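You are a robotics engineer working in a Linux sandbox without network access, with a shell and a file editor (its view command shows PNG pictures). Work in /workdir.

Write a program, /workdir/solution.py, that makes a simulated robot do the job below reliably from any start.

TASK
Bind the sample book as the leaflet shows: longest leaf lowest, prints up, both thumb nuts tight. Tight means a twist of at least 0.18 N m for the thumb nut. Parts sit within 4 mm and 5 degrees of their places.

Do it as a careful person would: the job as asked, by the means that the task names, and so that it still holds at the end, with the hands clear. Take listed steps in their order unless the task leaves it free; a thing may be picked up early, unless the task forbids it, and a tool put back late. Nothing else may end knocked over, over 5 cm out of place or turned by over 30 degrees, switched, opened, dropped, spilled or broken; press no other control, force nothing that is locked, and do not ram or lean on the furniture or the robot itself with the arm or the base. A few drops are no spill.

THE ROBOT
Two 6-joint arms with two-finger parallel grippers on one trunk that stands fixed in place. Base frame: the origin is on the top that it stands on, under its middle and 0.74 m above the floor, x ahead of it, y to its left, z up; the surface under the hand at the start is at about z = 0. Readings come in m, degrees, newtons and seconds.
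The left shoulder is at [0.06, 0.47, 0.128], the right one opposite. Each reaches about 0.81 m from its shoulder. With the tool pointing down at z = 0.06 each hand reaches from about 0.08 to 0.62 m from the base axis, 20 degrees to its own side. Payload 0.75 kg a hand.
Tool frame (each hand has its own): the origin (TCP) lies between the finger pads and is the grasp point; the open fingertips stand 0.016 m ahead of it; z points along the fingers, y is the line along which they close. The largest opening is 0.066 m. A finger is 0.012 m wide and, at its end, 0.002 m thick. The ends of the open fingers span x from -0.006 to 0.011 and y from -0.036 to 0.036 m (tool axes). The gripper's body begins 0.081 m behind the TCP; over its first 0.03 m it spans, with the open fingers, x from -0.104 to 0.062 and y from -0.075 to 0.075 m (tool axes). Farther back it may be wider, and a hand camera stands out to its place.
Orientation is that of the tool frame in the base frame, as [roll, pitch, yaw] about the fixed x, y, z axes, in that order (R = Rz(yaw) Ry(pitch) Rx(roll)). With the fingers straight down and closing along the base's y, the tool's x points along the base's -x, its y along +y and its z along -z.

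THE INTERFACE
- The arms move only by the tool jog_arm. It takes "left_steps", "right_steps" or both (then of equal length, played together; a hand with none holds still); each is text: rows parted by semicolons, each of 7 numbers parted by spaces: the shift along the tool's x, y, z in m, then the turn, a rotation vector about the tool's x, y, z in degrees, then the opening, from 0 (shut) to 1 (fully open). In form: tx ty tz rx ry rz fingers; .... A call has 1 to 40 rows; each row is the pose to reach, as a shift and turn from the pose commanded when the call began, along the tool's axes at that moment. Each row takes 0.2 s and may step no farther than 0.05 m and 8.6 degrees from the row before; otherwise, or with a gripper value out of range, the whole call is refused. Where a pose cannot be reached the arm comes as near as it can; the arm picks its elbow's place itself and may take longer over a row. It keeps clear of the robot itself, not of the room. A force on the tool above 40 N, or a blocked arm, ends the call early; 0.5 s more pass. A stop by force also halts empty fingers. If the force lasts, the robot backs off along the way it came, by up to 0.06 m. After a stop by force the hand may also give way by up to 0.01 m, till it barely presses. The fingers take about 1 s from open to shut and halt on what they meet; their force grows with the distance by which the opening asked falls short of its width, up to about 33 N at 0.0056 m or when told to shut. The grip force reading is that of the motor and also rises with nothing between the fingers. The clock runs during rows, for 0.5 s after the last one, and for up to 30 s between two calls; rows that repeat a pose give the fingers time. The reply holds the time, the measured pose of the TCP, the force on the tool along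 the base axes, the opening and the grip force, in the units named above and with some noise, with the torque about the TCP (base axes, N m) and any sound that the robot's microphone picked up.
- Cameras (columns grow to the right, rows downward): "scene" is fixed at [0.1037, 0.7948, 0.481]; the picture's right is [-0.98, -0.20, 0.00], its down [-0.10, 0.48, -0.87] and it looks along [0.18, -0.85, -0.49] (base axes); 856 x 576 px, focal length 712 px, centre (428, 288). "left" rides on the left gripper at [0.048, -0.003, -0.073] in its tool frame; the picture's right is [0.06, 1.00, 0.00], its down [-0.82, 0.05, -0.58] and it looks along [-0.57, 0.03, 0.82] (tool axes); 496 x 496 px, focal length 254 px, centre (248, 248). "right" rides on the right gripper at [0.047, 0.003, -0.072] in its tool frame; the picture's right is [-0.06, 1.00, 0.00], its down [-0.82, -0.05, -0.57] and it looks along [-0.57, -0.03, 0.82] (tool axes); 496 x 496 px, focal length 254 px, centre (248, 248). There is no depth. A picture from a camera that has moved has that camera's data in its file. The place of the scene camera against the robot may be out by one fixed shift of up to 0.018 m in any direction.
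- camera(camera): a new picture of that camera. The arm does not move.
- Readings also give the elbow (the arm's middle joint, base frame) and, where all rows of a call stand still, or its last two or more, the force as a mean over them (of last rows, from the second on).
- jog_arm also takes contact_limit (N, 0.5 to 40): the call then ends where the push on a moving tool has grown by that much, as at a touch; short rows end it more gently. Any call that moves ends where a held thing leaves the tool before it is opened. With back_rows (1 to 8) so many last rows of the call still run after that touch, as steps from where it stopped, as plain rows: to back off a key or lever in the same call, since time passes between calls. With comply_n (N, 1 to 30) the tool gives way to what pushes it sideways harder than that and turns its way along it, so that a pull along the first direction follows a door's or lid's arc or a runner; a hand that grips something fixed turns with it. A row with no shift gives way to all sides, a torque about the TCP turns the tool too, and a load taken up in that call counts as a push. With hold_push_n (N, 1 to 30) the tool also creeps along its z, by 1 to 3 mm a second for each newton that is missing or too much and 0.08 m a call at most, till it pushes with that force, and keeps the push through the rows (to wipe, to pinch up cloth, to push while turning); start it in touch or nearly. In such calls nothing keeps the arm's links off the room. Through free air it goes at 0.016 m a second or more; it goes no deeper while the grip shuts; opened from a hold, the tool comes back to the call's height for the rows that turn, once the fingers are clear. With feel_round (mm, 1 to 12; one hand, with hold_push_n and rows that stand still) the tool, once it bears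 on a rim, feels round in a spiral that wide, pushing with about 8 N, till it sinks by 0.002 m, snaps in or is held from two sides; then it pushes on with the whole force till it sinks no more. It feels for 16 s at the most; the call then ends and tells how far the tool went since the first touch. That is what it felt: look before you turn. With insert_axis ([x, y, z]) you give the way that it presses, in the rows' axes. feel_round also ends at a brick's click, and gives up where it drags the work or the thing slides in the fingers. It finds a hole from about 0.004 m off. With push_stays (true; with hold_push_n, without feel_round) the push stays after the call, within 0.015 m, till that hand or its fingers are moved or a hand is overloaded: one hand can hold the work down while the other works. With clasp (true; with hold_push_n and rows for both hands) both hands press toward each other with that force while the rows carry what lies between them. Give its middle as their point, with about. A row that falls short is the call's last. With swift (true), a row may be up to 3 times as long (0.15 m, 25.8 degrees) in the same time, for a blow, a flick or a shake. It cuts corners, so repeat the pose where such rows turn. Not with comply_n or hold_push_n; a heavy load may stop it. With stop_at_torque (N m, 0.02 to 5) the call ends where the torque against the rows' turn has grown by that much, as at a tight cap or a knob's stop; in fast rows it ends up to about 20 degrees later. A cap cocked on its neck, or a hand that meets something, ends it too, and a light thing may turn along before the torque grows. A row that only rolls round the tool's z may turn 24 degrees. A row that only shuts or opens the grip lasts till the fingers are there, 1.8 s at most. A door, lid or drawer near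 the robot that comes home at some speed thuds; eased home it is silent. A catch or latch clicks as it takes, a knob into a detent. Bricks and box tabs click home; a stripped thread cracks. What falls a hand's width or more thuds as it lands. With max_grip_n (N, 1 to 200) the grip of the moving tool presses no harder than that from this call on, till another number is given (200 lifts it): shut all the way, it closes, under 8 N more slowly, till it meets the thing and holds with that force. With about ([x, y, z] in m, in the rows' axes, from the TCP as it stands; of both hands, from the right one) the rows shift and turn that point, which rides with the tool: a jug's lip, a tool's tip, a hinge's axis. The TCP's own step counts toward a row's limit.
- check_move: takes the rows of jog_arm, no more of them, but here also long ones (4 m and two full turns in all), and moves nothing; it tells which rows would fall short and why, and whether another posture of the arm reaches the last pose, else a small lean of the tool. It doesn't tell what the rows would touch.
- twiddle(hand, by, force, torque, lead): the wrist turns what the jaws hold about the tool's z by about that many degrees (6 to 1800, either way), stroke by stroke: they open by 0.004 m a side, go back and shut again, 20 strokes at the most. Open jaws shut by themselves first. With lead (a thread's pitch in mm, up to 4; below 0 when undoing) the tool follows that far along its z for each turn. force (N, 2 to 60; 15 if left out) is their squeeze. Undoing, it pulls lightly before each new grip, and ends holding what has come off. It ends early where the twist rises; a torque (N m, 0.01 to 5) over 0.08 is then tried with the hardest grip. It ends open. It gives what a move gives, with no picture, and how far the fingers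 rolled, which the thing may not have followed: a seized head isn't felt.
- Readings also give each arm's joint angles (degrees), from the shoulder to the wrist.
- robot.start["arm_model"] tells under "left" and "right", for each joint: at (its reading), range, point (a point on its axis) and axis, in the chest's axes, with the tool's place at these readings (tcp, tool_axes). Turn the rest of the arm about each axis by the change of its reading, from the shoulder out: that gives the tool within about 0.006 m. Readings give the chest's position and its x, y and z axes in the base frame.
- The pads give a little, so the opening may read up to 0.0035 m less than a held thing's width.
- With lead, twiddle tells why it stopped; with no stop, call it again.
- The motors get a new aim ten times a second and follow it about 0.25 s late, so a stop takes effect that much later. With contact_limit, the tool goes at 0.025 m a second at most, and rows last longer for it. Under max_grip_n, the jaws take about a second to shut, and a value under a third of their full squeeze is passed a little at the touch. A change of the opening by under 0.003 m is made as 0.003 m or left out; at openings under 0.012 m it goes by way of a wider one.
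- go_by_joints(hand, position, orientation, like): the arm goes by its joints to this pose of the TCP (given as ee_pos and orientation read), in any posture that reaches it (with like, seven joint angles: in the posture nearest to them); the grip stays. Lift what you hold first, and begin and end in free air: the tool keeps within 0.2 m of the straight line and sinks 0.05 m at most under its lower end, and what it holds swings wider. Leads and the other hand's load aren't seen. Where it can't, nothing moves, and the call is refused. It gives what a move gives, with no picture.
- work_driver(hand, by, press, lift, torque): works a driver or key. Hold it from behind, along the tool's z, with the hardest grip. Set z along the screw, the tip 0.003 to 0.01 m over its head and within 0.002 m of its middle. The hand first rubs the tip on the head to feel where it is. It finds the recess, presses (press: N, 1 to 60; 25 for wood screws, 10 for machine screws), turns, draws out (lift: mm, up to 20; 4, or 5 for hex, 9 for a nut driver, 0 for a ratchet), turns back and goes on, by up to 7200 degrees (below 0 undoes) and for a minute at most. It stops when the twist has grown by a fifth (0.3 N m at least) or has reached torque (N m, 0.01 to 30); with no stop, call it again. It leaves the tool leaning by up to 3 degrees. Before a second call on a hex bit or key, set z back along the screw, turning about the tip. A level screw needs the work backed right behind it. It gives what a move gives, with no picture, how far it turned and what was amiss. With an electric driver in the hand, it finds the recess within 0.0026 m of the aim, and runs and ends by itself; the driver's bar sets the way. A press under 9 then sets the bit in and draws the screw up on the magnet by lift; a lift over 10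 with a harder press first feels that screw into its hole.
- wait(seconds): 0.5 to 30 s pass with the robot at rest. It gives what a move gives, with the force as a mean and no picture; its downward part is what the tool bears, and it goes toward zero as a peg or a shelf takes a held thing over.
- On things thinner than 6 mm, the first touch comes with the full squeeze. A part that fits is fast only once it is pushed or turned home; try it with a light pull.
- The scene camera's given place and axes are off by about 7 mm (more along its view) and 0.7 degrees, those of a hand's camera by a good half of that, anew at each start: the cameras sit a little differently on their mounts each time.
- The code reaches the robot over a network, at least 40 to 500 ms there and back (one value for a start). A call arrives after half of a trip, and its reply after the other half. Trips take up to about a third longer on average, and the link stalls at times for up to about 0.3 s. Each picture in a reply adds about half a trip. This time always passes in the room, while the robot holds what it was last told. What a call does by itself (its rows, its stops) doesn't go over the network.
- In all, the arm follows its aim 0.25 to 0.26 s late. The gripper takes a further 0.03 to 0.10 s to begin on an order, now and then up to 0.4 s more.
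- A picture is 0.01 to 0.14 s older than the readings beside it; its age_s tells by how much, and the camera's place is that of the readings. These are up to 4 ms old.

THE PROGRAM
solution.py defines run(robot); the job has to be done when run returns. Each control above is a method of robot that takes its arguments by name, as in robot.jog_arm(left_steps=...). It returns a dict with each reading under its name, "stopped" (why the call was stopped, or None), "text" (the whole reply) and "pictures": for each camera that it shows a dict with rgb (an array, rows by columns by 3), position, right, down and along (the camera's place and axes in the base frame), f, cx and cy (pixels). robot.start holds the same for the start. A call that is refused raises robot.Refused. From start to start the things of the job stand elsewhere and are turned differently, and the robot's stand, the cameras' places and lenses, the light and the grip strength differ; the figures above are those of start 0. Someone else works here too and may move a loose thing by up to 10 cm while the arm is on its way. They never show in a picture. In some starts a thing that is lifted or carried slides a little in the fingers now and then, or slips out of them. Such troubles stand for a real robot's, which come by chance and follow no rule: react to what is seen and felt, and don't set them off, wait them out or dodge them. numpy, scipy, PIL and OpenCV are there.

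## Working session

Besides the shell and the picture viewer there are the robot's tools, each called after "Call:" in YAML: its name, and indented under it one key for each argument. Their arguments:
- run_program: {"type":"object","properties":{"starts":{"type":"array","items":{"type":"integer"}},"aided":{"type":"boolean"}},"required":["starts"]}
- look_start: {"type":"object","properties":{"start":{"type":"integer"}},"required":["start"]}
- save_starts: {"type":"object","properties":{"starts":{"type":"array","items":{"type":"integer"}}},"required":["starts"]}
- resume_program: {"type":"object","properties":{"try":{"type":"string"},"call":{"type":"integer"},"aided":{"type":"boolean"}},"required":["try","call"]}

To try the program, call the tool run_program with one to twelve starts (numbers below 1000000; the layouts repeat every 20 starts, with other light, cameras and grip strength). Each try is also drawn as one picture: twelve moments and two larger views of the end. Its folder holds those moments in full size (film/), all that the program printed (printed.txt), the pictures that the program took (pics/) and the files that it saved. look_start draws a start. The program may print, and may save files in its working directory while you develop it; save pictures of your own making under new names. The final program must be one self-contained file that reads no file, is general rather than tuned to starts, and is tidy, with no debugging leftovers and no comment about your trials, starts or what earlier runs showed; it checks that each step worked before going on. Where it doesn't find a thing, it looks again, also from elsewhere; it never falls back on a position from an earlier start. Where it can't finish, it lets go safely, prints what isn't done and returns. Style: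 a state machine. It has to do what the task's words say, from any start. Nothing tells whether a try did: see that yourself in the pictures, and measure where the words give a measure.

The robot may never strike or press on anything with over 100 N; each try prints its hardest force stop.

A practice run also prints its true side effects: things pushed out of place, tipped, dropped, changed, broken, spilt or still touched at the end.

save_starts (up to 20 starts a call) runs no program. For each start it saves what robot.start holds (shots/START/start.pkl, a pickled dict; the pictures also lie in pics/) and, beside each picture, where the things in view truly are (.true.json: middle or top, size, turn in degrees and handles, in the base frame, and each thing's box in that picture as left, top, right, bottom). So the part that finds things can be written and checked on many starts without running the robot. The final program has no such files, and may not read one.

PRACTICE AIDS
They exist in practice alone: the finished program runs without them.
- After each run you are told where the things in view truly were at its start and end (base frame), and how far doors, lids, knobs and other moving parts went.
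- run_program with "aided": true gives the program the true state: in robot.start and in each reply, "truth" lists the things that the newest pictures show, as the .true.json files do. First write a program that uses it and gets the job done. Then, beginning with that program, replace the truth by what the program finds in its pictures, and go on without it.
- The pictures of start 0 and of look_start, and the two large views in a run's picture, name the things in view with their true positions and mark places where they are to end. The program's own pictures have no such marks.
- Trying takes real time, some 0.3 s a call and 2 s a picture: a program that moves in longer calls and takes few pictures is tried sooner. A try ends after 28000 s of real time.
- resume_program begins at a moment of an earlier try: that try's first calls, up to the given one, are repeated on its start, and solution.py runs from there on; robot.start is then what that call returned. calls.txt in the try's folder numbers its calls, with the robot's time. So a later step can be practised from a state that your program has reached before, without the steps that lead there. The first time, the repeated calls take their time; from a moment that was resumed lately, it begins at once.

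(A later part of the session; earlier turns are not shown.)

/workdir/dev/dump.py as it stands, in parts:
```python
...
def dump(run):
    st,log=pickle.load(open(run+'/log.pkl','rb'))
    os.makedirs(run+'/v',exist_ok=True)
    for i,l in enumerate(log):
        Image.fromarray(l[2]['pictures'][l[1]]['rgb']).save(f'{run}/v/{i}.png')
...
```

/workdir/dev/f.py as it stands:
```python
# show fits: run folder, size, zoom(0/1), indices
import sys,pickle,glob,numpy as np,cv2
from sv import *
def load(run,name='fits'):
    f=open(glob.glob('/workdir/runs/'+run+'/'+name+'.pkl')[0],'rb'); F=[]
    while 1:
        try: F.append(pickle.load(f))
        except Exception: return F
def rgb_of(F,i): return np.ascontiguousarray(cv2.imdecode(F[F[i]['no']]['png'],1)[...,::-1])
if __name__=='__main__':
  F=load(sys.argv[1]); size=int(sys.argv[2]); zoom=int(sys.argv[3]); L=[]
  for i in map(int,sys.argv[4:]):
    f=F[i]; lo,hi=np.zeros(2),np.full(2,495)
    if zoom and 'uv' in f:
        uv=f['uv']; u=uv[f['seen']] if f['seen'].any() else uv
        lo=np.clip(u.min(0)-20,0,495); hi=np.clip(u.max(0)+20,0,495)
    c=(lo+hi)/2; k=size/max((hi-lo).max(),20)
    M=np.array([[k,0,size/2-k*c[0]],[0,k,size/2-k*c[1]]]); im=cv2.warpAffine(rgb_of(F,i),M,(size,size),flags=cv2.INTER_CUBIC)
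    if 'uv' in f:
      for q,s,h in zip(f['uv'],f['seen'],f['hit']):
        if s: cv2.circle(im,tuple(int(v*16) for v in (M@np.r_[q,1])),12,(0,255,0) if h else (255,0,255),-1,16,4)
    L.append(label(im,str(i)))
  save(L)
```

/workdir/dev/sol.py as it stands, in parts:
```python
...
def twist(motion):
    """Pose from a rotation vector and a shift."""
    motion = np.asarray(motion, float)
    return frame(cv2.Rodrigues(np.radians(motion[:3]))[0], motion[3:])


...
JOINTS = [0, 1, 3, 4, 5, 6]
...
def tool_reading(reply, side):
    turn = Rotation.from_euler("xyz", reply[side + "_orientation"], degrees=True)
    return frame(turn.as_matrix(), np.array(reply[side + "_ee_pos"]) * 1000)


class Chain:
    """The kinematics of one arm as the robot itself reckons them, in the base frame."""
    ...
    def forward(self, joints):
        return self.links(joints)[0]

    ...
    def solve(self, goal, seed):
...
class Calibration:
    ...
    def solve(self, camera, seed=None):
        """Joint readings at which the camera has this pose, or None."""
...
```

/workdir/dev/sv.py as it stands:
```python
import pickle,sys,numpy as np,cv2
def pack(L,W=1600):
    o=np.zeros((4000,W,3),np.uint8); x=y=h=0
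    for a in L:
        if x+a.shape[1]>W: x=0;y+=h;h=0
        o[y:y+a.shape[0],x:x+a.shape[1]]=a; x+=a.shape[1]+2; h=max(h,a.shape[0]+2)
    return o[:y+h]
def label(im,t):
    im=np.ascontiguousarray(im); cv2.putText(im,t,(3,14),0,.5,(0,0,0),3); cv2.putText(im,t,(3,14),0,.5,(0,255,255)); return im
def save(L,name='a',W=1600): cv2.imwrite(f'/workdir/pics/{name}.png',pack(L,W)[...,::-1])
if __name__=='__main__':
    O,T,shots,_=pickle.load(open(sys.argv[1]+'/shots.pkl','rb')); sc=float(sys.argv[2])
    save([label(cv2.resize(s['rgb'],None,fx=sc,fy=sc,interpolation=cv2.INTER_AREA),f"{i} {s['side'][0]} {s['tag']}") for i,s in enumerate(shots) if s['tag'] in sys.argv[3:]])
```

View /workdir/runs/018_start58/film.png

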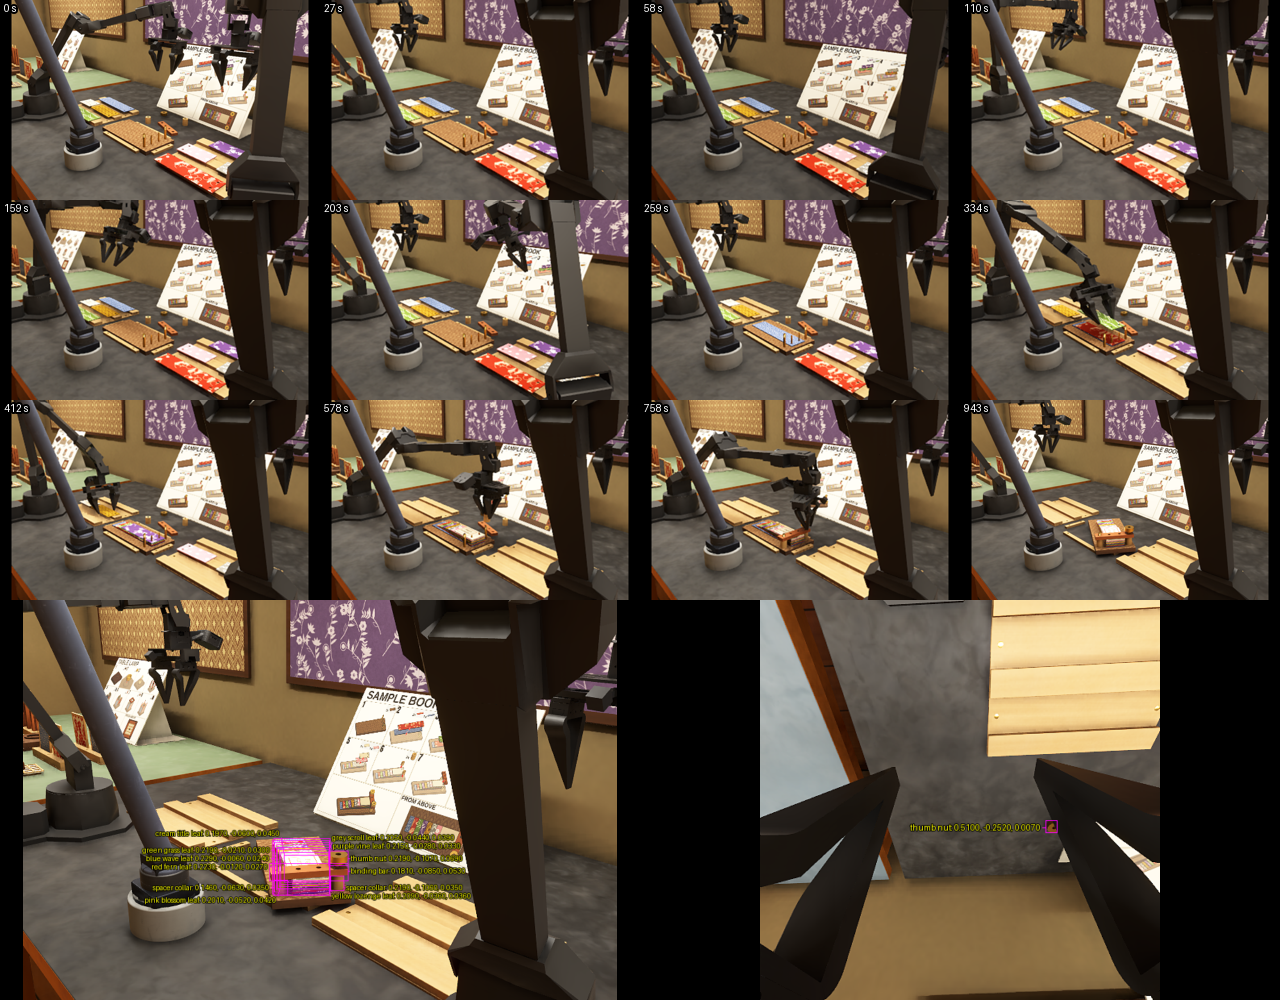

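```bash
cd /workdir/dev && cat > d1.py <<'E'
from ut import *
import f
for run in sys.argv[1:]:
    C=f.load(run,'calls'); S=dict(f.load(run,'states')); print('##',run)
    last=None
    for i,(n,kw,r) in enumerate(C):
        if n=='twiddle':
            s=kw['hand']; a=np.array(last[s+'_ee_pos'])*1e3; b=np.array(r[s+'_ee_pos'])*1e3; nx=[c for c in C[i+1:] if c[0]=='jog_arm'][0][2]
            print(i,s[0],kw['by'],'%.0fs'%(r['time_s']-last['time_s']),'d',b-a,'next',np.array(nx[s+'_ee_pos'])*1e3-b,'F0',last[s+'_ft_force'],'F1',r[s+'_ft_force'],'roll',last[s+'_joint angles'][6],r[s+'_joint angles'][6],'el',r[s+'_joint angles'][3],r['fingers rolled'],r['strokes'],(r['stopped'] or '')[:22])
        if n!='camera' and 'left_ee_pos' in r: last=r
E
python3 d1.py 018_start46 018_start53 018_start47 018_start58
```

```text
## 018_start46
465 r 300 28s d [ 0.6  1.4 -1.9] next [ 0.  -0.1  0. ] F0 [-1.9, -2.5, 10.3] F1 [0.2, -0.2, 0.2] roll 48.9 -11.2 el 95.6 300.0 4 
473 r 800 77s d [-3.4 -0.6 -6.6] next [0. 0. 0.] F0 [2.9, 3.6, -0.6] F1 [-1.1, -0.9, 0.4] roll 47.8 134.4 el 96.6 800.0 6 
481 r 800 67s d [ 1.5 -0.8 -4.3] next [-0.2  0.1 -0.3] F0 [1.0, 1.9, -1.1] F1 [-1.0, -1.3, 0.3] roll 47.9 157.4 el 96.9 640.0 5 
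489 r 800 59s d [-11.5   6.    3.9] next [-0.5  0.  -0.1] F0 [-1.5, -2.3, 0.2] F1 [-2.0, -2.0, -3.0] roll 47.7 79.5 el 94.3 538.0 7 the force on the tool 
502 r 40 19s d [ 2.1 -3.4 -2.6] next [0. 0. 0.] F0 [0.1, 0.4, -2.4] F1 [0.0, 0.5, 0.4] roll 47.5 59.5 el 95.1 7.0 2 the twist at the wrist
541 r 300 35s d [ 1.5 -0.3 -2.5] next [-0.3  0.2  0. ] F0 [-0.8, -1.8, 6.5] F1 [1.7, 2.4, -0.3] roll 56.0 -5.1 el 107.6 300.0 4 
547 r 800 77s d [-0.2 -2.  -2.1] next [0. 0. 0.] F0 [1.8, 3.0, -0.4] F1 [1.6, 2.3, -0.3] roll 57.6 143.8 el 109.4 630.0 5 
555 r 800 69s d [-1.   0.2 -3.1] next [0. 0. 0.] F0 [0.5, 0.5, 0.8] F1 [-0.2, 0.5, 0.3] roll 57.5 146.4 el 108.8 630.0 5 
563 r 800 65s d [-1.   0.5 -3. ] next [ 0.4 -0.2  0. ] F0 [-0.6, -0.9, -0.3] F1 [-0.5, 0.0, 0.3] roll 57.2 129.9 el 108.8 614.0 6 the twist at the wrist
578 r 40 14s d [ 0.9 -1.7  1.7] next [-0.1  0.1  0. ] F0 [0.8, 0.3, -2.0] F1 [1.2, 0.7, 0.6] roll 57.6 82.5 el 108.6 24.0 2 the twist at the wrist
## 018_start53
415 r 300 61s d [1.1 0.1 5.1] next [-0.2  0.1  0. ] F0 [-0.8, -1.9, 10.2] F1 [-1.6, -3.0, -0.3] roll 64.0 -0.7 el 85.0 300.0 5 
420 r 800 79s d [-0.5 -5.8 -6.4] next [-0.1 -0.5  0. ] F0 [3.4, 5.9, 0.0] F1 [1.9, 3.2, -0.2] roll 59.1 149.3 el 86.0 800.0 6 
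428 r 800 54s d [-2.  -1.3 -1.4] next [-0.1  0.1  0. ] F0 [-0.3, -2.2, 0.1] F1 [-0.6, -1.4, -0.9] roll 59.3 136.8 el 82.5 800.0 6 
434 r 800 49s d [0.2 0.1 2.7] next [-0.2  0.6 -0.3] F0 [2.0, 3.4, -0.6] F1 [-0.1, -2.2, -0.5] roll 59.1 97.4 el 83.4 233.0 4 the twist at the wrist
449 r 40 13s d [ 0.5 -0.7 -0.9] next [-0.1  0.5  0. ] F0 [1.5, 2.2, -1.5] F1 [-0.2, -1.2, -0.7] roll 59.0 60.4 el 83.1 0.0 2 the twist at the wrist
472 r 300 42s d [ 2.7 -0.1 -3.7] next [ 0.1  0.3 -0.1] F0 [-2.7, -1.0, 10.3] F1 [-1.4, -2.3, 0.0] roll 73.2 20.6 el 94.6 300.0 3 
479 r 800 55s d [-1.8 -1.8 -4.4] next [-0.2 -0.5  0. ] F0 [-1.1, -4.0, -0.5] F1 [-0.7, -1.0, -0.5] roll 69.2 147.2 el 93.8 800.0 5 
487 r 800 55s d [-1.8 -1.3 -2.9] next [0.  0.1 0. ] F0 [-1.2, -4.0, -1.2] F1 [-1.1, -2.6, -0.9] roll 68.9 147.2 el 93.4 800.0 5 
493 r 800 29s d [-7.6  2.9  1.8] next [-0.1 -0.4  0. ] F0 [-1.5, -4.1, 0.6] F1 [0.2, -1.4, -1.1] roll 69.2 91.4 el 93.0 190.0 3 the twist at the wrist
506 r 40 14s d [-0.2 -1.2  1. ] next [-0.1 -0.2  0. ] F0 [2.4, 4.1, -1.5] F1 [1.7, 2.5, 0.8] roll 68.9 86.7 el 93.6 9.0 2 the twist at the wrist
## 018_start47
467 r 300 45s d [0.3 0.6 3.4] next [ 0.  -0.1  0. ] F0 [-4.0, 0.5, 12.3] F1 [-0.5, 0.6, 0.0] roll 57.8 -2.4 el 76.0 300.0 4 
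472 r 800 90s d [-0.7  0.3 -6.5] next [0.3 0.  0. ] F0 [2.1, 6.2, 0.2] F1 [1.2, 1.0, 0.7] roll 53.9 146.6 el 73.4 655.0 6 
478 r 800 67s d [ 4.8 -1.2 -6.1] next [-1.1  0.4 -0.1] F0 [3.9, 5.9, -0.1] F1 [-2.8, -4.0, 0.7] roll 54.0 151.6 el 72.4 280.0 4 
486 r 800 99s d [ 4.4 -7.4 -6.1] next [ 0.3 -0.2  0. ] F0 [-0.5, -0.6, -2.7] F1 [-0.6, -0.6, -0.3] roll 54.0 84.2 el 74.2 461.0 5 
493 r 800 75s d [2.2 1.1 1.3] next [0.4 0.6 0.1] F0 [0.7, 2.8, -2.2] F1 [-0.9, -2.5, -0.4] roll 53.7 30.8 el 74.2 393.0 5 the twist at the wrist
505 r 40 13s d [ 1.  -1.8  0.3] next [-0.2 -0.4  0. ] F0 [-2.1, -3.6, -0.8] F1 [-0.5, -0.2, 0.2] roll 54.0 73.4 el 72.1 8.0 2 the twist at the wrist
555 r 300 43s d [-2.8  0.3  1.1] next [ 0.  -0.1  0. ] F0 [-1.1, -2.0, 12.4] F1 [-3.0, -3.6, -0.7] roll 63.8 2.0 el 86.9 300.0 4 
562 r 800 71s d [ -3.7   0.4 -12.7] next [0.6 0.  0.1] F0 [-1.1, -3.1, 0.6] F1 [0.2, -1.6, -1.0] roll 62.9 66.5 el 86.9 711.0 7 the twist at the wrist
567 r 800 67s d [-1.6 -0.1 -0.2] next [-0.1  0.   0. ] F0 [0.4, 1.4, 1.7] F1 [-2.2, -4.3, -0.3] roll 62.9 141.5 el 86.1 800.0 6 
575 r 800 79s d [  4.3   0.3 -11.1] next [-0.1  0.   0. ] F0 [2.3, 3.4, -1.3] F1 [-0.7, -0.9, 0.9] roll 63.0 80.6 el 87.6 274.0 5 the twist at the wrist
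586 r 40 6s d [ 0.3 -1.4  0. ] next [ 0.1 -0.1  0.1] F0 [2.5, 5.2, -0.3] F1 [1.5, 2.7, -0.3] roll 62.9 103.2 el 86.9 40.0 1 
594 r 40 6s d [-0.5 -2.8 -0.3] next [-0.5  0.3  0. ] F0 [1.5, 3.0, -1.4] F1 [1.1, 0.7, -1.3] roll 62.4 102.5 el 86.8 40.0 1 
602 r 40 14s d [ 0.8 -0.1  1.1] next [-0.1 -0.2  0. ] F0 [-1.3, -4.1, -1.0] F1 [-0.5, -0.1, -0.8] roll 62.8 89.6 el 86.1 25.0 2 the twist at the wrist
609 r 40 13s d [-1.3 -1.5 -0.1] next [-0.1 -0.1  0. ] F0 [2.2, 4.9, -0.3] F1 [0.6, 0.1, -0.7] roll 62.8 66.2 el 86.6 0.0 2 the twist at the wrist
## 018_start58
419 l 300 42s d [ 2.6 -4.9 -6.2] next [-2.7 -0.4 -3.8] F0 [-0.3, -1.7, 14.6] F1 [2.0, -5.1, 5.7] roll 70.2 -175.2 el 37.5 223.0 5 the arm has no room fo
427 l 800 73s d [ 0.9 -3.   6.2] next [-0.4  0.3 -3.6] F0 [-2.0, 5.0, -0.4] F1 [2.0, -7.5, 0.3] roll 68.4 -174.9 el 36.3 237.0 4 the force on the tool 
435 l 800 34s d [ -0.2   1.8 -11.9] next [-1.  -0.4 -2.6] F0 [3.1, -9.9, 0.1] F1 [-1.6, 2.0, -0.7] roll 69.0 -127.7 el 46.6 296.0 5 the twist at the wrist
```

```bash
cd /workdir/dev && for r in 011 012 013; do echo "## $r"; tail -42 ../runs/${r}_start1/log.txt | cut -c1-200 | grep -v "print\|fit"; done | tail -75; tail -40 ../runs/013_start1/solution.py
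```

```text
## 011
## 012
75 -12.5 [-0.05, 0.15, 0.07] 0.0253 23.1 None None [] 
80 -7.5 [-0.04, 0.16, 0.03] 0.0252 23.3 None None [] (-140.0, [0.299, -0.111, 0.056])
85 -2.6 [-0.04, 0.11, 0.07] 0.0252 23.1 None None [] 
90 2.7 [0.15, 0.19, 0.02] 0.0252 23.0 None None [] (-150.0, [0.299, -0.111, 0.056])
95 7.6 [-0.17, 0.13, 0.09] 0.0252 22.9 None None [] 
100 12.6 [-0.13, 0.11, 0.06] 0.0252 23.0 None None [] (-160.0, [0.299, -0.111, 0.056])
105 17.4 [-0.13, 0.1, 0.04] 0.0252 23.1 None None [] 
110 22.6 [-0.1, 0.1, 0.03] 0.0252 22.6 None None [] (-170.0, [0.299, -0.111, 0.056])
115 27.7 [-0.15, 0.07, 0.02] 0.0252 23.4 None None [] 
120 32.5 [0.01, -0.05, 0.07] 0.0252 23.1 None None [] (-180.0, [0.299, -0.111, 0.056])
125 37.3 [-0.03, -0.02, 0.05] 0.0252 23.6 None None [] 
130 42.8 [0.04, 0.22, 0.0] 0.0252 23.0 None None [] (170.0, [0.299, -0.111, 0.056])
135 47.5 [0.01, -0.08, 0.05] 0.025 23.4 None None [] 
140 52.5 [-0.09, 0.12, 0.02] 0.025 22.9 None None [] (160.0, [0.299, -0.112, 0.056])
145 57.8 [-0.07, 0.13, 0.04] 0.025 22.7 None None [] 
150 62.4 [-0.15, 0.13, 0.03] 0.025 23.0 None None [] (151.0, [0.299, -0.112, 0.056])
155 67.2 [-0.15, -0.02, 0.06] 0.025 23.1 None None [] 
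160 72.2 [-0.16, -0.02, 0.06] 0.025 23.2 None None [] (141.0, [0.299, -0.112, 0.056])
165 77.6 [0.0, 0.03, -0.02] 0.025 23.2 None None [] 
170 82.0 [-0.15, 0.0, 0.06] 0.025 22.3 None None [] (132.0, [0.298, -0.113, 0.056])
175 87.9 [-0.18, 0.17, 0.03] 0.025 22.7 None None [] 
180 91.9 [-0.23, 0.11, 0.08] 0.025 22.9 None None [] (122.0, [0.298, -0.113, 0.056])
185 96.9 [-0.16, 0.07, 0.13] 0.025 23.2 None None [] 
190 101.9 [-0.13, 0.15, 0.13] 0.025 23.5 None None [] (112.0, [0.298, -0.113, 0.056])
195 106.6 [-0.14, 0.05, 0.18] 0.0252 22.7 None None [] 
200 111.0 [-0.2, 0.07, 0.25] 0.0252 22.9 None None [] (106.0, [0.298, -0.113, 0.056])
205 116.0 [-0.09, 0.18, 0.26] 0.0253 23.0 None None [] 
210 121.2 [-0.07, 0.19, 0.22] 0.0256 23.2 None None [] (104.0, [0.298, -0.113, 0.056])
215 127.2 [0.01, 0.01, 0.1] 0.025 23.5 None None [] 
220 132.7 [0.01, 0.02, 0.08] 0.0237 23.1 None None [] (104.0, [0.298, -0.114, 0.057])
-2 131.3 [0.02, 0.06, 0.03] None 
-4 129.7 [0.13, -0.06, -0.06] None (104.0, [0.298, -0.113, 0.056])
-6 127.5 [0.17, -0.11, -0.06] None 
-8 125.8 [0.13, -0.08, -0.07] None (105.0, [0.298, -0.113, 0.056])
-10 124.0 [0.16, -0.11, -0.09] None 
-12 122.4 [0.2, -0.08, -0.15] None (105.0, [0.298, -0.113, 0.056])
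-14 120.3 [0.23, -0.16, -0.12] None 
-16 117.5 [0.17, -0.12, -0.1] None (109.0, [0.298, -0.113, 0.056])
-18 115.0 [0.15, -0.05, 0.02] None 
-20 113.0 [-0.08, 0.14, -0.01] None (123.0, [0.298, -0.113, 0.056])
-22 111.1 [-0.06, 0.13, 0.0] None 
-24 109.2 [-0.04, 0.13, 0.02] None (127.0, [0.298, -0.113, 0.056])
## 013
0.25 789.6 [0.2906, -0.1116, 0.0696] 30.2 0.0394 ['chest position: [-0.0, 0.0001, 0.1281]', 'chest axes: [[1.0, 0.0, 0.0], [0.0, 1.0, 0.0], [0.0, 0.0, 1.0]]', 'fingers rolled: 4.0', 'strokes: 2', 'sto
0.3 806.7 [0.2819, -0.1093, 0.0715] 63.0 0.0399 ['chest position: [-0.0, 0.0001, 0.1281]', 'chest axes: [[1.0, 0.0, 0.0], [0.0, 1.0, 0.0], [0.0, 0.0, 1.0]]', 'fingers rolled: 58.0', 'strokes: 2', 'sto
0.35 821.2 [0.2775, -0.1057, 0.0718] 71.9 0.01 ['chest position: [-0.0, 0.0001, 0.1281]', 'chest axes: [[1.0, 0.0, 0.0], [0.0, 1.0, 0.0], [0.0, 0.0, 1.0]]', 'fingers rolled: 9.0', 'strokes: 1', 'stopp
0.45 835.5 [0.277, -0.102, 0.0716] 79.9 0.0 ['chest position: [-0.0, 0.0001, 0.1281]', 'chest axes: [[1.0, 0.0, 0.0], [0.0, 1.0, 0.0], [0.0, 0.0, 1.0]]', 'fingers rolled: 8.0', 'strokes: 1', 'stopped:
0.7 838.0 [0.277, -0.102, 0.0716] 79.9 0.0 ['chest position: [-0.0, 0.0001, 0.1281]', 'chest axes: [[1.0, 0.0, 0.0], [0.0, 1.0, 0.0], [0.0, 0.0, 1.0]]', 'fingers rolled: 0.0', 'strokes: 0', 'stopped: 
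def run(robot):
    f=open('log.txt','w')
    def nut():
        r=robot.camera(camera='right'); t=[t for t in r['truth'] if 'nut' in t['name'] and t['centre'][2]>.03]
        return (t[0]['yaw'],t[0]['centre']) if t else None
    for tq in (.25,.3,.35,.45,.7):
        r=robot.twiddle(hand='right',by=120,force=60,torque=tq,lead=1.25)
        print(tq,r['time_s'],r['right_ee_pos'],r['right_joint angles'][6],r['right_gripper_width'],r['text'].splitlines()[19:],nut(),file=f,flush=True)tail: cannot open '../runs/011_start1/log.txt' for reading: No such file or directory
```

```bash
cd /workdir/dev && cat > fr.py <<'E'
from ut import *
import f
def moves(run):
    """per arm: list of (aims along call, joints before, joints after, held)"""
    C=f.load(run,'calls'); st=C[0][2]; out={}
    for s in('left','right'):
        ch=Chain(st['arm_model'][s],np.array(st['chest position'])); q=ch.solve(tool_reading(st,s),np.array(st[s+'_joint angles'])[JOINTS]); aim=q.copy(); L=[]; ep=0
        for i,(n,kw,r) in enumerate(C[1:],1):
            if n=='twiddle' and kw['hand']==s: break
            if n!='jog_arm' or s+'_steps' not in kw: continue
            P0=ch.forward(aim); A=[aim]
            for row in kw[s+'_steps'].split(';'):
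                v=np.array(row.split(),float); a=ch.solve(P0@twist(np.r_[v[3:6],v[:3]*1e3]),A[-1]); A.append(A[-1] if a is None else a)
            q1=ch.solve(tool_reading(r,s),np.array(r[s+'_joint angles'])[JOINTS])
            if q1 is None: q1=np.array(r[s+'_joint angles'])[JOINTS]
            aim=A[-1]
            if r['stopped']: aim=q1.copy(); ep+=1
            else: L.append(dict(i=i,A=np.array(A),q0=q,q1=q1,load=ch.load(q1),w=r[s+'_gripper_width'],z=r[s+'_ee_pos'][2],ep=ep))
            q=q1
        out[s]=L
    return out
if __name__=='__main__':
    D={r:moves(r) for r in sys.argv[1:]}; pickle.dump(D,open('fr.pkl','wb'))
    for run,M in D.items():
      for s,L in M.items():
        L=[m for m in L if m['ep']==0]; msg=''
        for j in range(6):
            X=[];Y=[]
            for m in L:
                d=m['A'][-1,j]-m['A'][-2,j]; mv=m['q1'][j]-m['q0'][j]
                if abs(d)>.02 and mv*np.sign(d)>.1: w=np.sign(d); X.append([1,m['load'][j],w]+([w*(abs(m['load'][j])-6)] if j==1 else [])); Y.append(m['A'][-1,j]-m['q1'][j])
            X=np.array(X);Y=np.array(Y); wt=np.ones(len(Y))
            for _ in range(8): c=np.linalg.lstsq(X*wt[:,None],Y*wt,rcond=1e-3)[0]; e=Y-X@c; wt=1/np.sqrt(1+(e/.1)**2)
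            msg+=' | f%.2f%s s%.2f e%.2f'%(c[2],'/%.2f'%c[3] if j==1 else '',c[1] if j in(1,2) else 0,np.median(abs(e))*1.5)
        print(run[-2:],s[0],msg)
E
export OMP_NUM_THREADS=1 OPENBLAS_NUM_THREADS=1; python3 fr.py 018_start46 018_start47 018_start49 018_start52 018_start53 018_start58 017_start41 017_start50
```

```text
46 l  | f0.06 s0.00 e0.28 | f0.66/0.07 s-0.12 e0.19 | f0.46 s0.06 e0.43 | f0.22 s0.00 e0.35 | f0.23 s0.00 e0.29 | f0.21 s0.00 e0.38
46 r  | f0.14 s0.00 e0.11 | f0.62/0.09 s-0.14 e0.17 | f0.41 s0.24 e0.31 | f0.21 s0.00 e0.26 | f0.22 s0.00 e0.27 | f0.21 s0.00 e0.28
47 l  | f0.11 s0.00 e0.13 | f0.67/0.07 s-0.14 e0.18 | f0.49 s0.37 e0.32 | f0.24 s0.00 e0.59 | f0.36 s0.00 e0.29 | f0.30 s0.00 e0.33
47 r  | f0.14 s0.00 e0.12 | f0.71/0.04 s-0.19 e0.19 | f0.30 s0.51 e0.47 | f0.23 s0.00 e0.35 | f0.14 s0.00 e0.33 | f0.21 s0.00 e0.22
49 l  | f0.05 s0.00 e0.26 | f0.63/0.08 s-0.07 e0.26 | f0.38 s0.28 e0.40 | f0.28 s0.00 e0.50 | f0.18 s0.00 e0.30 | f0.22 s0.00 e0.58
49 r  | f0.13 s0.00 e0.11 | f0.65/0.07 s-0.16 e0.15 | f0.49 s0.10 e0.24 | f0.13 s0.00 e0.30 | f0.20 s0.00 e0.23 | f0.13 s0.00 e0.30
52 l  | f0.07 s0.00 e0.18 | f0.67/0.07 s-0.11 e0.10 | f0.40 s-0.11 e0.17 | f0.02 s0.00 e0.55 | f0.20 s0.00 e0.21 | f0.18 s0.00 e0.30
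52 r  | f0.02 s0.00 e0.35 | f0.66/0.07 s-0.11 e0.17 | f0.48 s-0.05 e0.26 | f0.14 s0.00 e0.43 | f0.34 s0.00 e0.22 | f0.31 s0.00 e0.39
53 l  | f0.10 s0.00 e0.22 | f0.67/0.08 s-0.10 e0.05 | f0.34 s-0.21 e0.12 | f0.08 s0.00 e0.46 | f0.24 s0.00 e0.13 | f0.11 s0.00 e0.44
53 r  | f0.14 s0.00 e0.18 | f0.68/0.06 s-0.16 e0.19 | f0.32 s0.10 e0.34 | f0.27 s0.00 e0.37 | f0.21 s0.00 e0.30 | f0.26 s0.00 e0.27
58 l  | f0.09 s0.00 e0.19 | f0.73/0.10 s-0.12 e0.19 | f0.39 s0.11 e0.32 | f0.12 s0.00 e0.48 | f0.21 s0.00 e0.32 | f0.07 s0.00 e0.64
58 r  | f0.13 s0.00 e0.17 | f0.69/0.06 s-0.16 e0.12 | f0.51 s0.06 e0.27 | f0.18 s0.00 e0.35 | f0.27 s0.00 e0.25 | f0.18 s0.00 e0.34
41 l  | f0.11 s0.00 e0.16 | f0.61/0.10 s-0.11 e0.19 | f0.38 s0.09 e0.29 | f0.48 s0.00 e0.87 | f0.27 s0.00 e0.30 | f0.07 s0.00 e0.69
41 r  | f0.07 s0.00 e0.16 | f0.68/0.07 s-0.14 e0.19 | f0.38 s-0.07 e0.26 | f0.18 s0.00 e0.24 | f0.27 s0.00 e0.25 | f0.22 s0.00 e0.26
50 l  | f0.08 s0.00 e0.14 | f0.72/0.10 s-0.12 e0.18 | f0.41 s-0.16 e0.20 | f0.23 s0.00 e0.71 | f0.27 s0.00 e0.14 | f0.15 s0.00 e0.37
50 r  | f0.06 s0.00 e0.25 | f0.66/0.08 s-0.12 e0.24 | f0.43 s-0.31 e0.35 | f0.16 s0.00 e0.36 | f0.32 s0.00 e0.33 | f0.15 s0.00 e0.39
```

```bash
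cd /workdir/dev && cat > fr2.py <<'E'
from ut import *
D=pickle.load(open('fr.pkl','rb')); L=D[sys.argv[1]][sys.argv[2]]; a,b=int(sys.argv[3]),int(sys.argv[4])
for m in L:
    if a<=m['i']<=b:
        print(m['i'],'%2d'%(len(m['A'])-1),'L%.1f'%m['load'][1],' | '.join('%6.2f %6.2f %5.2f'%(m['A'][-1,j]-m['A'][0,j],m['q1'][j]-m['q0'][j],m['A'][-1,j]-m['q1'][j]) for j in range(5)))
E
python3 fr2.py 018_start58 left 404 418; echo;  python3 fr2.py 018_start46 right 240 300
```

```text
404  2 L9.7   0.00  -0.00  0.07 |  -0.00  -0.11 -1.96 |  -0.99  -0.70  0.88 |  -0.00   0.25  0.33 |  -0.00   0.14 -0.99
406  2 L9.7  -0.31   0.03 -0.27 |   2.18   0.15  0.08 |  -0.18   0.28  0.42 |  -0.19  -0.14  0.28 |   0.85  -0.05 -0.10
408  2 L9.7   0.45   0.21 -0.04 |  -2.08  -0.12 -1.88 |   1.29   0.53  1.17 |  -0.74  -0.61  0.14 |  -0.80  -0.21 -0.69
409  2 L9.7   0.00   0.01 -0.05 |  -0.07  -0.19 -1.76 |  -0.85  -0.61  0.93 |  -0.13  -0.02  0.03 |  -0.24  -0.28 -0.64
410  2 L9.7  -0.28  -0.01 -0.32 |   2.01   0.07  0.18 |   1.35   0.67  1.61 |  -0.11  -0.15  0.07 |   0.00  -0.06 -0.59
412  2 L9.7   0.48   0.25 -0.09 |  -0.00   0.13  0.06 |  -0.79  -0.21  1.03 |  -0.78  -0.67 -0.03 |   0.31   0.18 -0.46
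413  2 L9.6  -0.29   0.03 -0.42 |  -1.96  -0.30 -1.60 |   1.01   0.64  1.41 |  -0.11  -0.22  0.08 |  -0.54  -0.29 -0.72
414  2 L9.7  -0.06  -0.06 -0.42 |   1.98   0.22  0.15 |  -1.22  -0.43  0.61 |   0.47   0.15  0.40 |   0.46   0.37 -0.63
415  2 L9.6   0.00   0.03 -0.44 |  -2.02  -0.34 -1.52 |  -0.00   0.40  0.22 |  -0.00   0.01  0.38 |  -0.63  -0.68 -0.58
417  4 L9.6   0.41   0.23 -0.26 |   2.35  -0.11  0.93 |   1.49   0.52  1.19 |  -0.79  -0.73  0.32 |  -0.45  -0.47 -0.56

240  4 L7.7  -0.22   0.02 -0.19 |  -3.68  -2.34 -0.99 |  -3.05  -1.90 -0.77 |   0.40   0.24  0.38 |   4.57   3.82  0.54
242 38 L4.6 -40.08 -40.32  0.05 | -26.91 -28.42  0.52 |  43.45  42.55  0.13 |  25.14  25.88 -0.35 | -29.47 -28.80 -0.13
243  2 L4.6   0.00   0.02  0.02 |   0.00   0.10  0.42 |   0.00   0.01  0.12 |   0.00   0.15 -0.50 |   0.00  -0.02 -0.11
245  7 L4.9   0.35   0.16  0.22 |   3.60   3.72  0.30 |   1.77   1.21  0.68 |   1.18   1.06 -0.38 |  -4.87  -4.27 -0.71
247  4 L4.9   0.18   0.28  0.12 |   2.14   1.99  0.46 |   1.91   2.35  0.24 |   0.08   0.02 -0.32 |  -4.41  -4.90 -0.22
248  2 L4.9  -0.36  -0.02 -0.22 |   0.15   0.22  0.38 |  -1.24  -0.52 -0.47 |  -0.00   0.05 -0.37 |   0.86   0.31  0.33
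249  2 L4.9  -0.08  -0.04 -0.25 |  -1.20  -0.04 -0.78 |   0.88   0.15  0.26 |  -0.00   0.18 -0.55 |   0.18   0.34  0.18
250  2 L4.9   0.00  -0.04 -0.21 |   0.00  -0.20 -0.58 |   0.00   0.08  0.19 |   0.00  -0.03 -0.52 |   0.00   0.10  0.07
251  4 L4.7   0.00  -0.17 -0.04 |  -4.57  -4.33 -0.82 |  -3.36  -2.89 -0.28 |  -2.03  -2.07 -0.48 |   6.77   6.65  0.19
253 28 L7.8  40.64  40.46  0.13 |  28.39  27.10  0.48 | -44.80 -44.78 -0.31 | -26.08 -26.71  0.14 |  32.64  32.75  0.08
255  7 L7.8  -0.47  -0.19 -0.15 |   1.07   1.45  0.09 |   2.88   1.78  0.80 |   0.72   0.20  0.66 |  -3.69  -2.95 -0.66
257  2 L7.8   0.35  -0.01  0.22 |  -1.65  -0.39 -1.17 |   0.56   1.21  0.14 |   0.79   0.97  0.48 |  -1.00  -1.55 -0.12
258  2 L7.9   0.10   0.17  0.15 |   1.93   0.57  0.19 |  -1.47  -1.11 -0.22 |  -0.54  -0.18  0.12 |   0.89   0.67  0.11
259  2 L7.8  -0.33   0.01 -0.19 |  -1.83  -0.34 -1.30 |   1.24   0.71  0.32 |   0.00  -0.06  0.17 |  -0.50  -0.29 -0.11
260  2 L7.8  -0.08  -0.16 -0.11 |   1.70  -0.06  0.46 |  -1.07  -0.10 -0.65 |  -0.00  -0.02  0.19 |   0.51   0.03  0.37
262  7 L7.8   0.34   0.17  0.06 |   0.77   0.64  0.60 |   1.41   0.75  0.02 |  -0.03  -0.12  0.28 |  -1.63  -1.30  0.03
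264  1 L7.9  -0.26  -0.05 -0.15 |   0.21   0.26  0.54 |   0.21   0.14  0.09 |  -0.00   0.07  0.22 |  -0.46  -0.36 -0.06
266  2 L7.9   0.00  -0.15 -0.00 |   0.00   0.18  0.37 |   0.00  -0.11  0.19 |   0.00   0.05  0.16 |   0.00   0.07 -0.13
267  5 L7.8   0.20   0.12  0.08 |  -3.39  -1.73 -1.29 |  -2.95  -2.37 -0.38 |   0.44   0.17  0.44 |   4.27   3.87  0.27
269 31 L1.8 -50.78 -51.03  0.33 | -58.28 -59.38 -0.18 |  34.99  34.65 -0.05 |   9.46  10.27 -0.38 |   9.65   9.41  0.51
```

```bash
cd /workdir; ls; ls dev dev/src runs | head -150; wc -l dev/src/*.py
```

```text
dev
pics
runs
shots
solution.py
src
start0
tab.py
dev:
a1.py
base.py
c1.py
c2.py
calls.py
d1.py
data1.pkl
dump.py
e1.py
e2.py
e3.py
ed.py
f.py
fr.pkl
fr.py
fr2.py
g1.py
g2.py
g3.py
g4.py
k1.py
lat.pkl
lat.py
mk.py
mont.py
mounts.pkl
p1.py
p2.py
plot.py
r1.py
shim.py
sol.py
sv.py
t1.py
t2.py
t3.py
t4.py
t5.py
t6.py
t7.py
t8.py
tab2.py
u1.py
u2.py
u3.py
u4.py
ut.py
v1.py
v2.py
v3.py
v4.pkl
v4.py
v5.py
v6.py
v7.py
vis.py
w1.py
zoom.py

runs:
002_start1
003_start0
004_start0
005_start1
005_start12
005_start18
005_start4
006_start2
007_start2
008_start2
009_start21
009_start23
009_start25
009_start26
009_start27
009_start29
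009_start30
009_start31
009_start32
009_start33
009_start37
009_start39
010_start1
011_start1
012_start1
013_start1
014_start12
014_start13
014_start16
014_start2
014_start3
014_start6
014_start7
014_start9
015_start2
016_start41
016_start50
017_start41
017_start50
018_start46
018_start47
018_start49
018_start52
018_start53
018_start58ls: cannot access 'dev/src': No such file or directory
wc: 'dev/src/*.py': No such file or directory
```

```bash
cd /workdir; cat dev/src/a_head.py dev/src/b_arm.py
```

```text
cat: dev/src/a_head.py: No such file or directory
cat: dev/src/b_arm.py: No such file or directory
```

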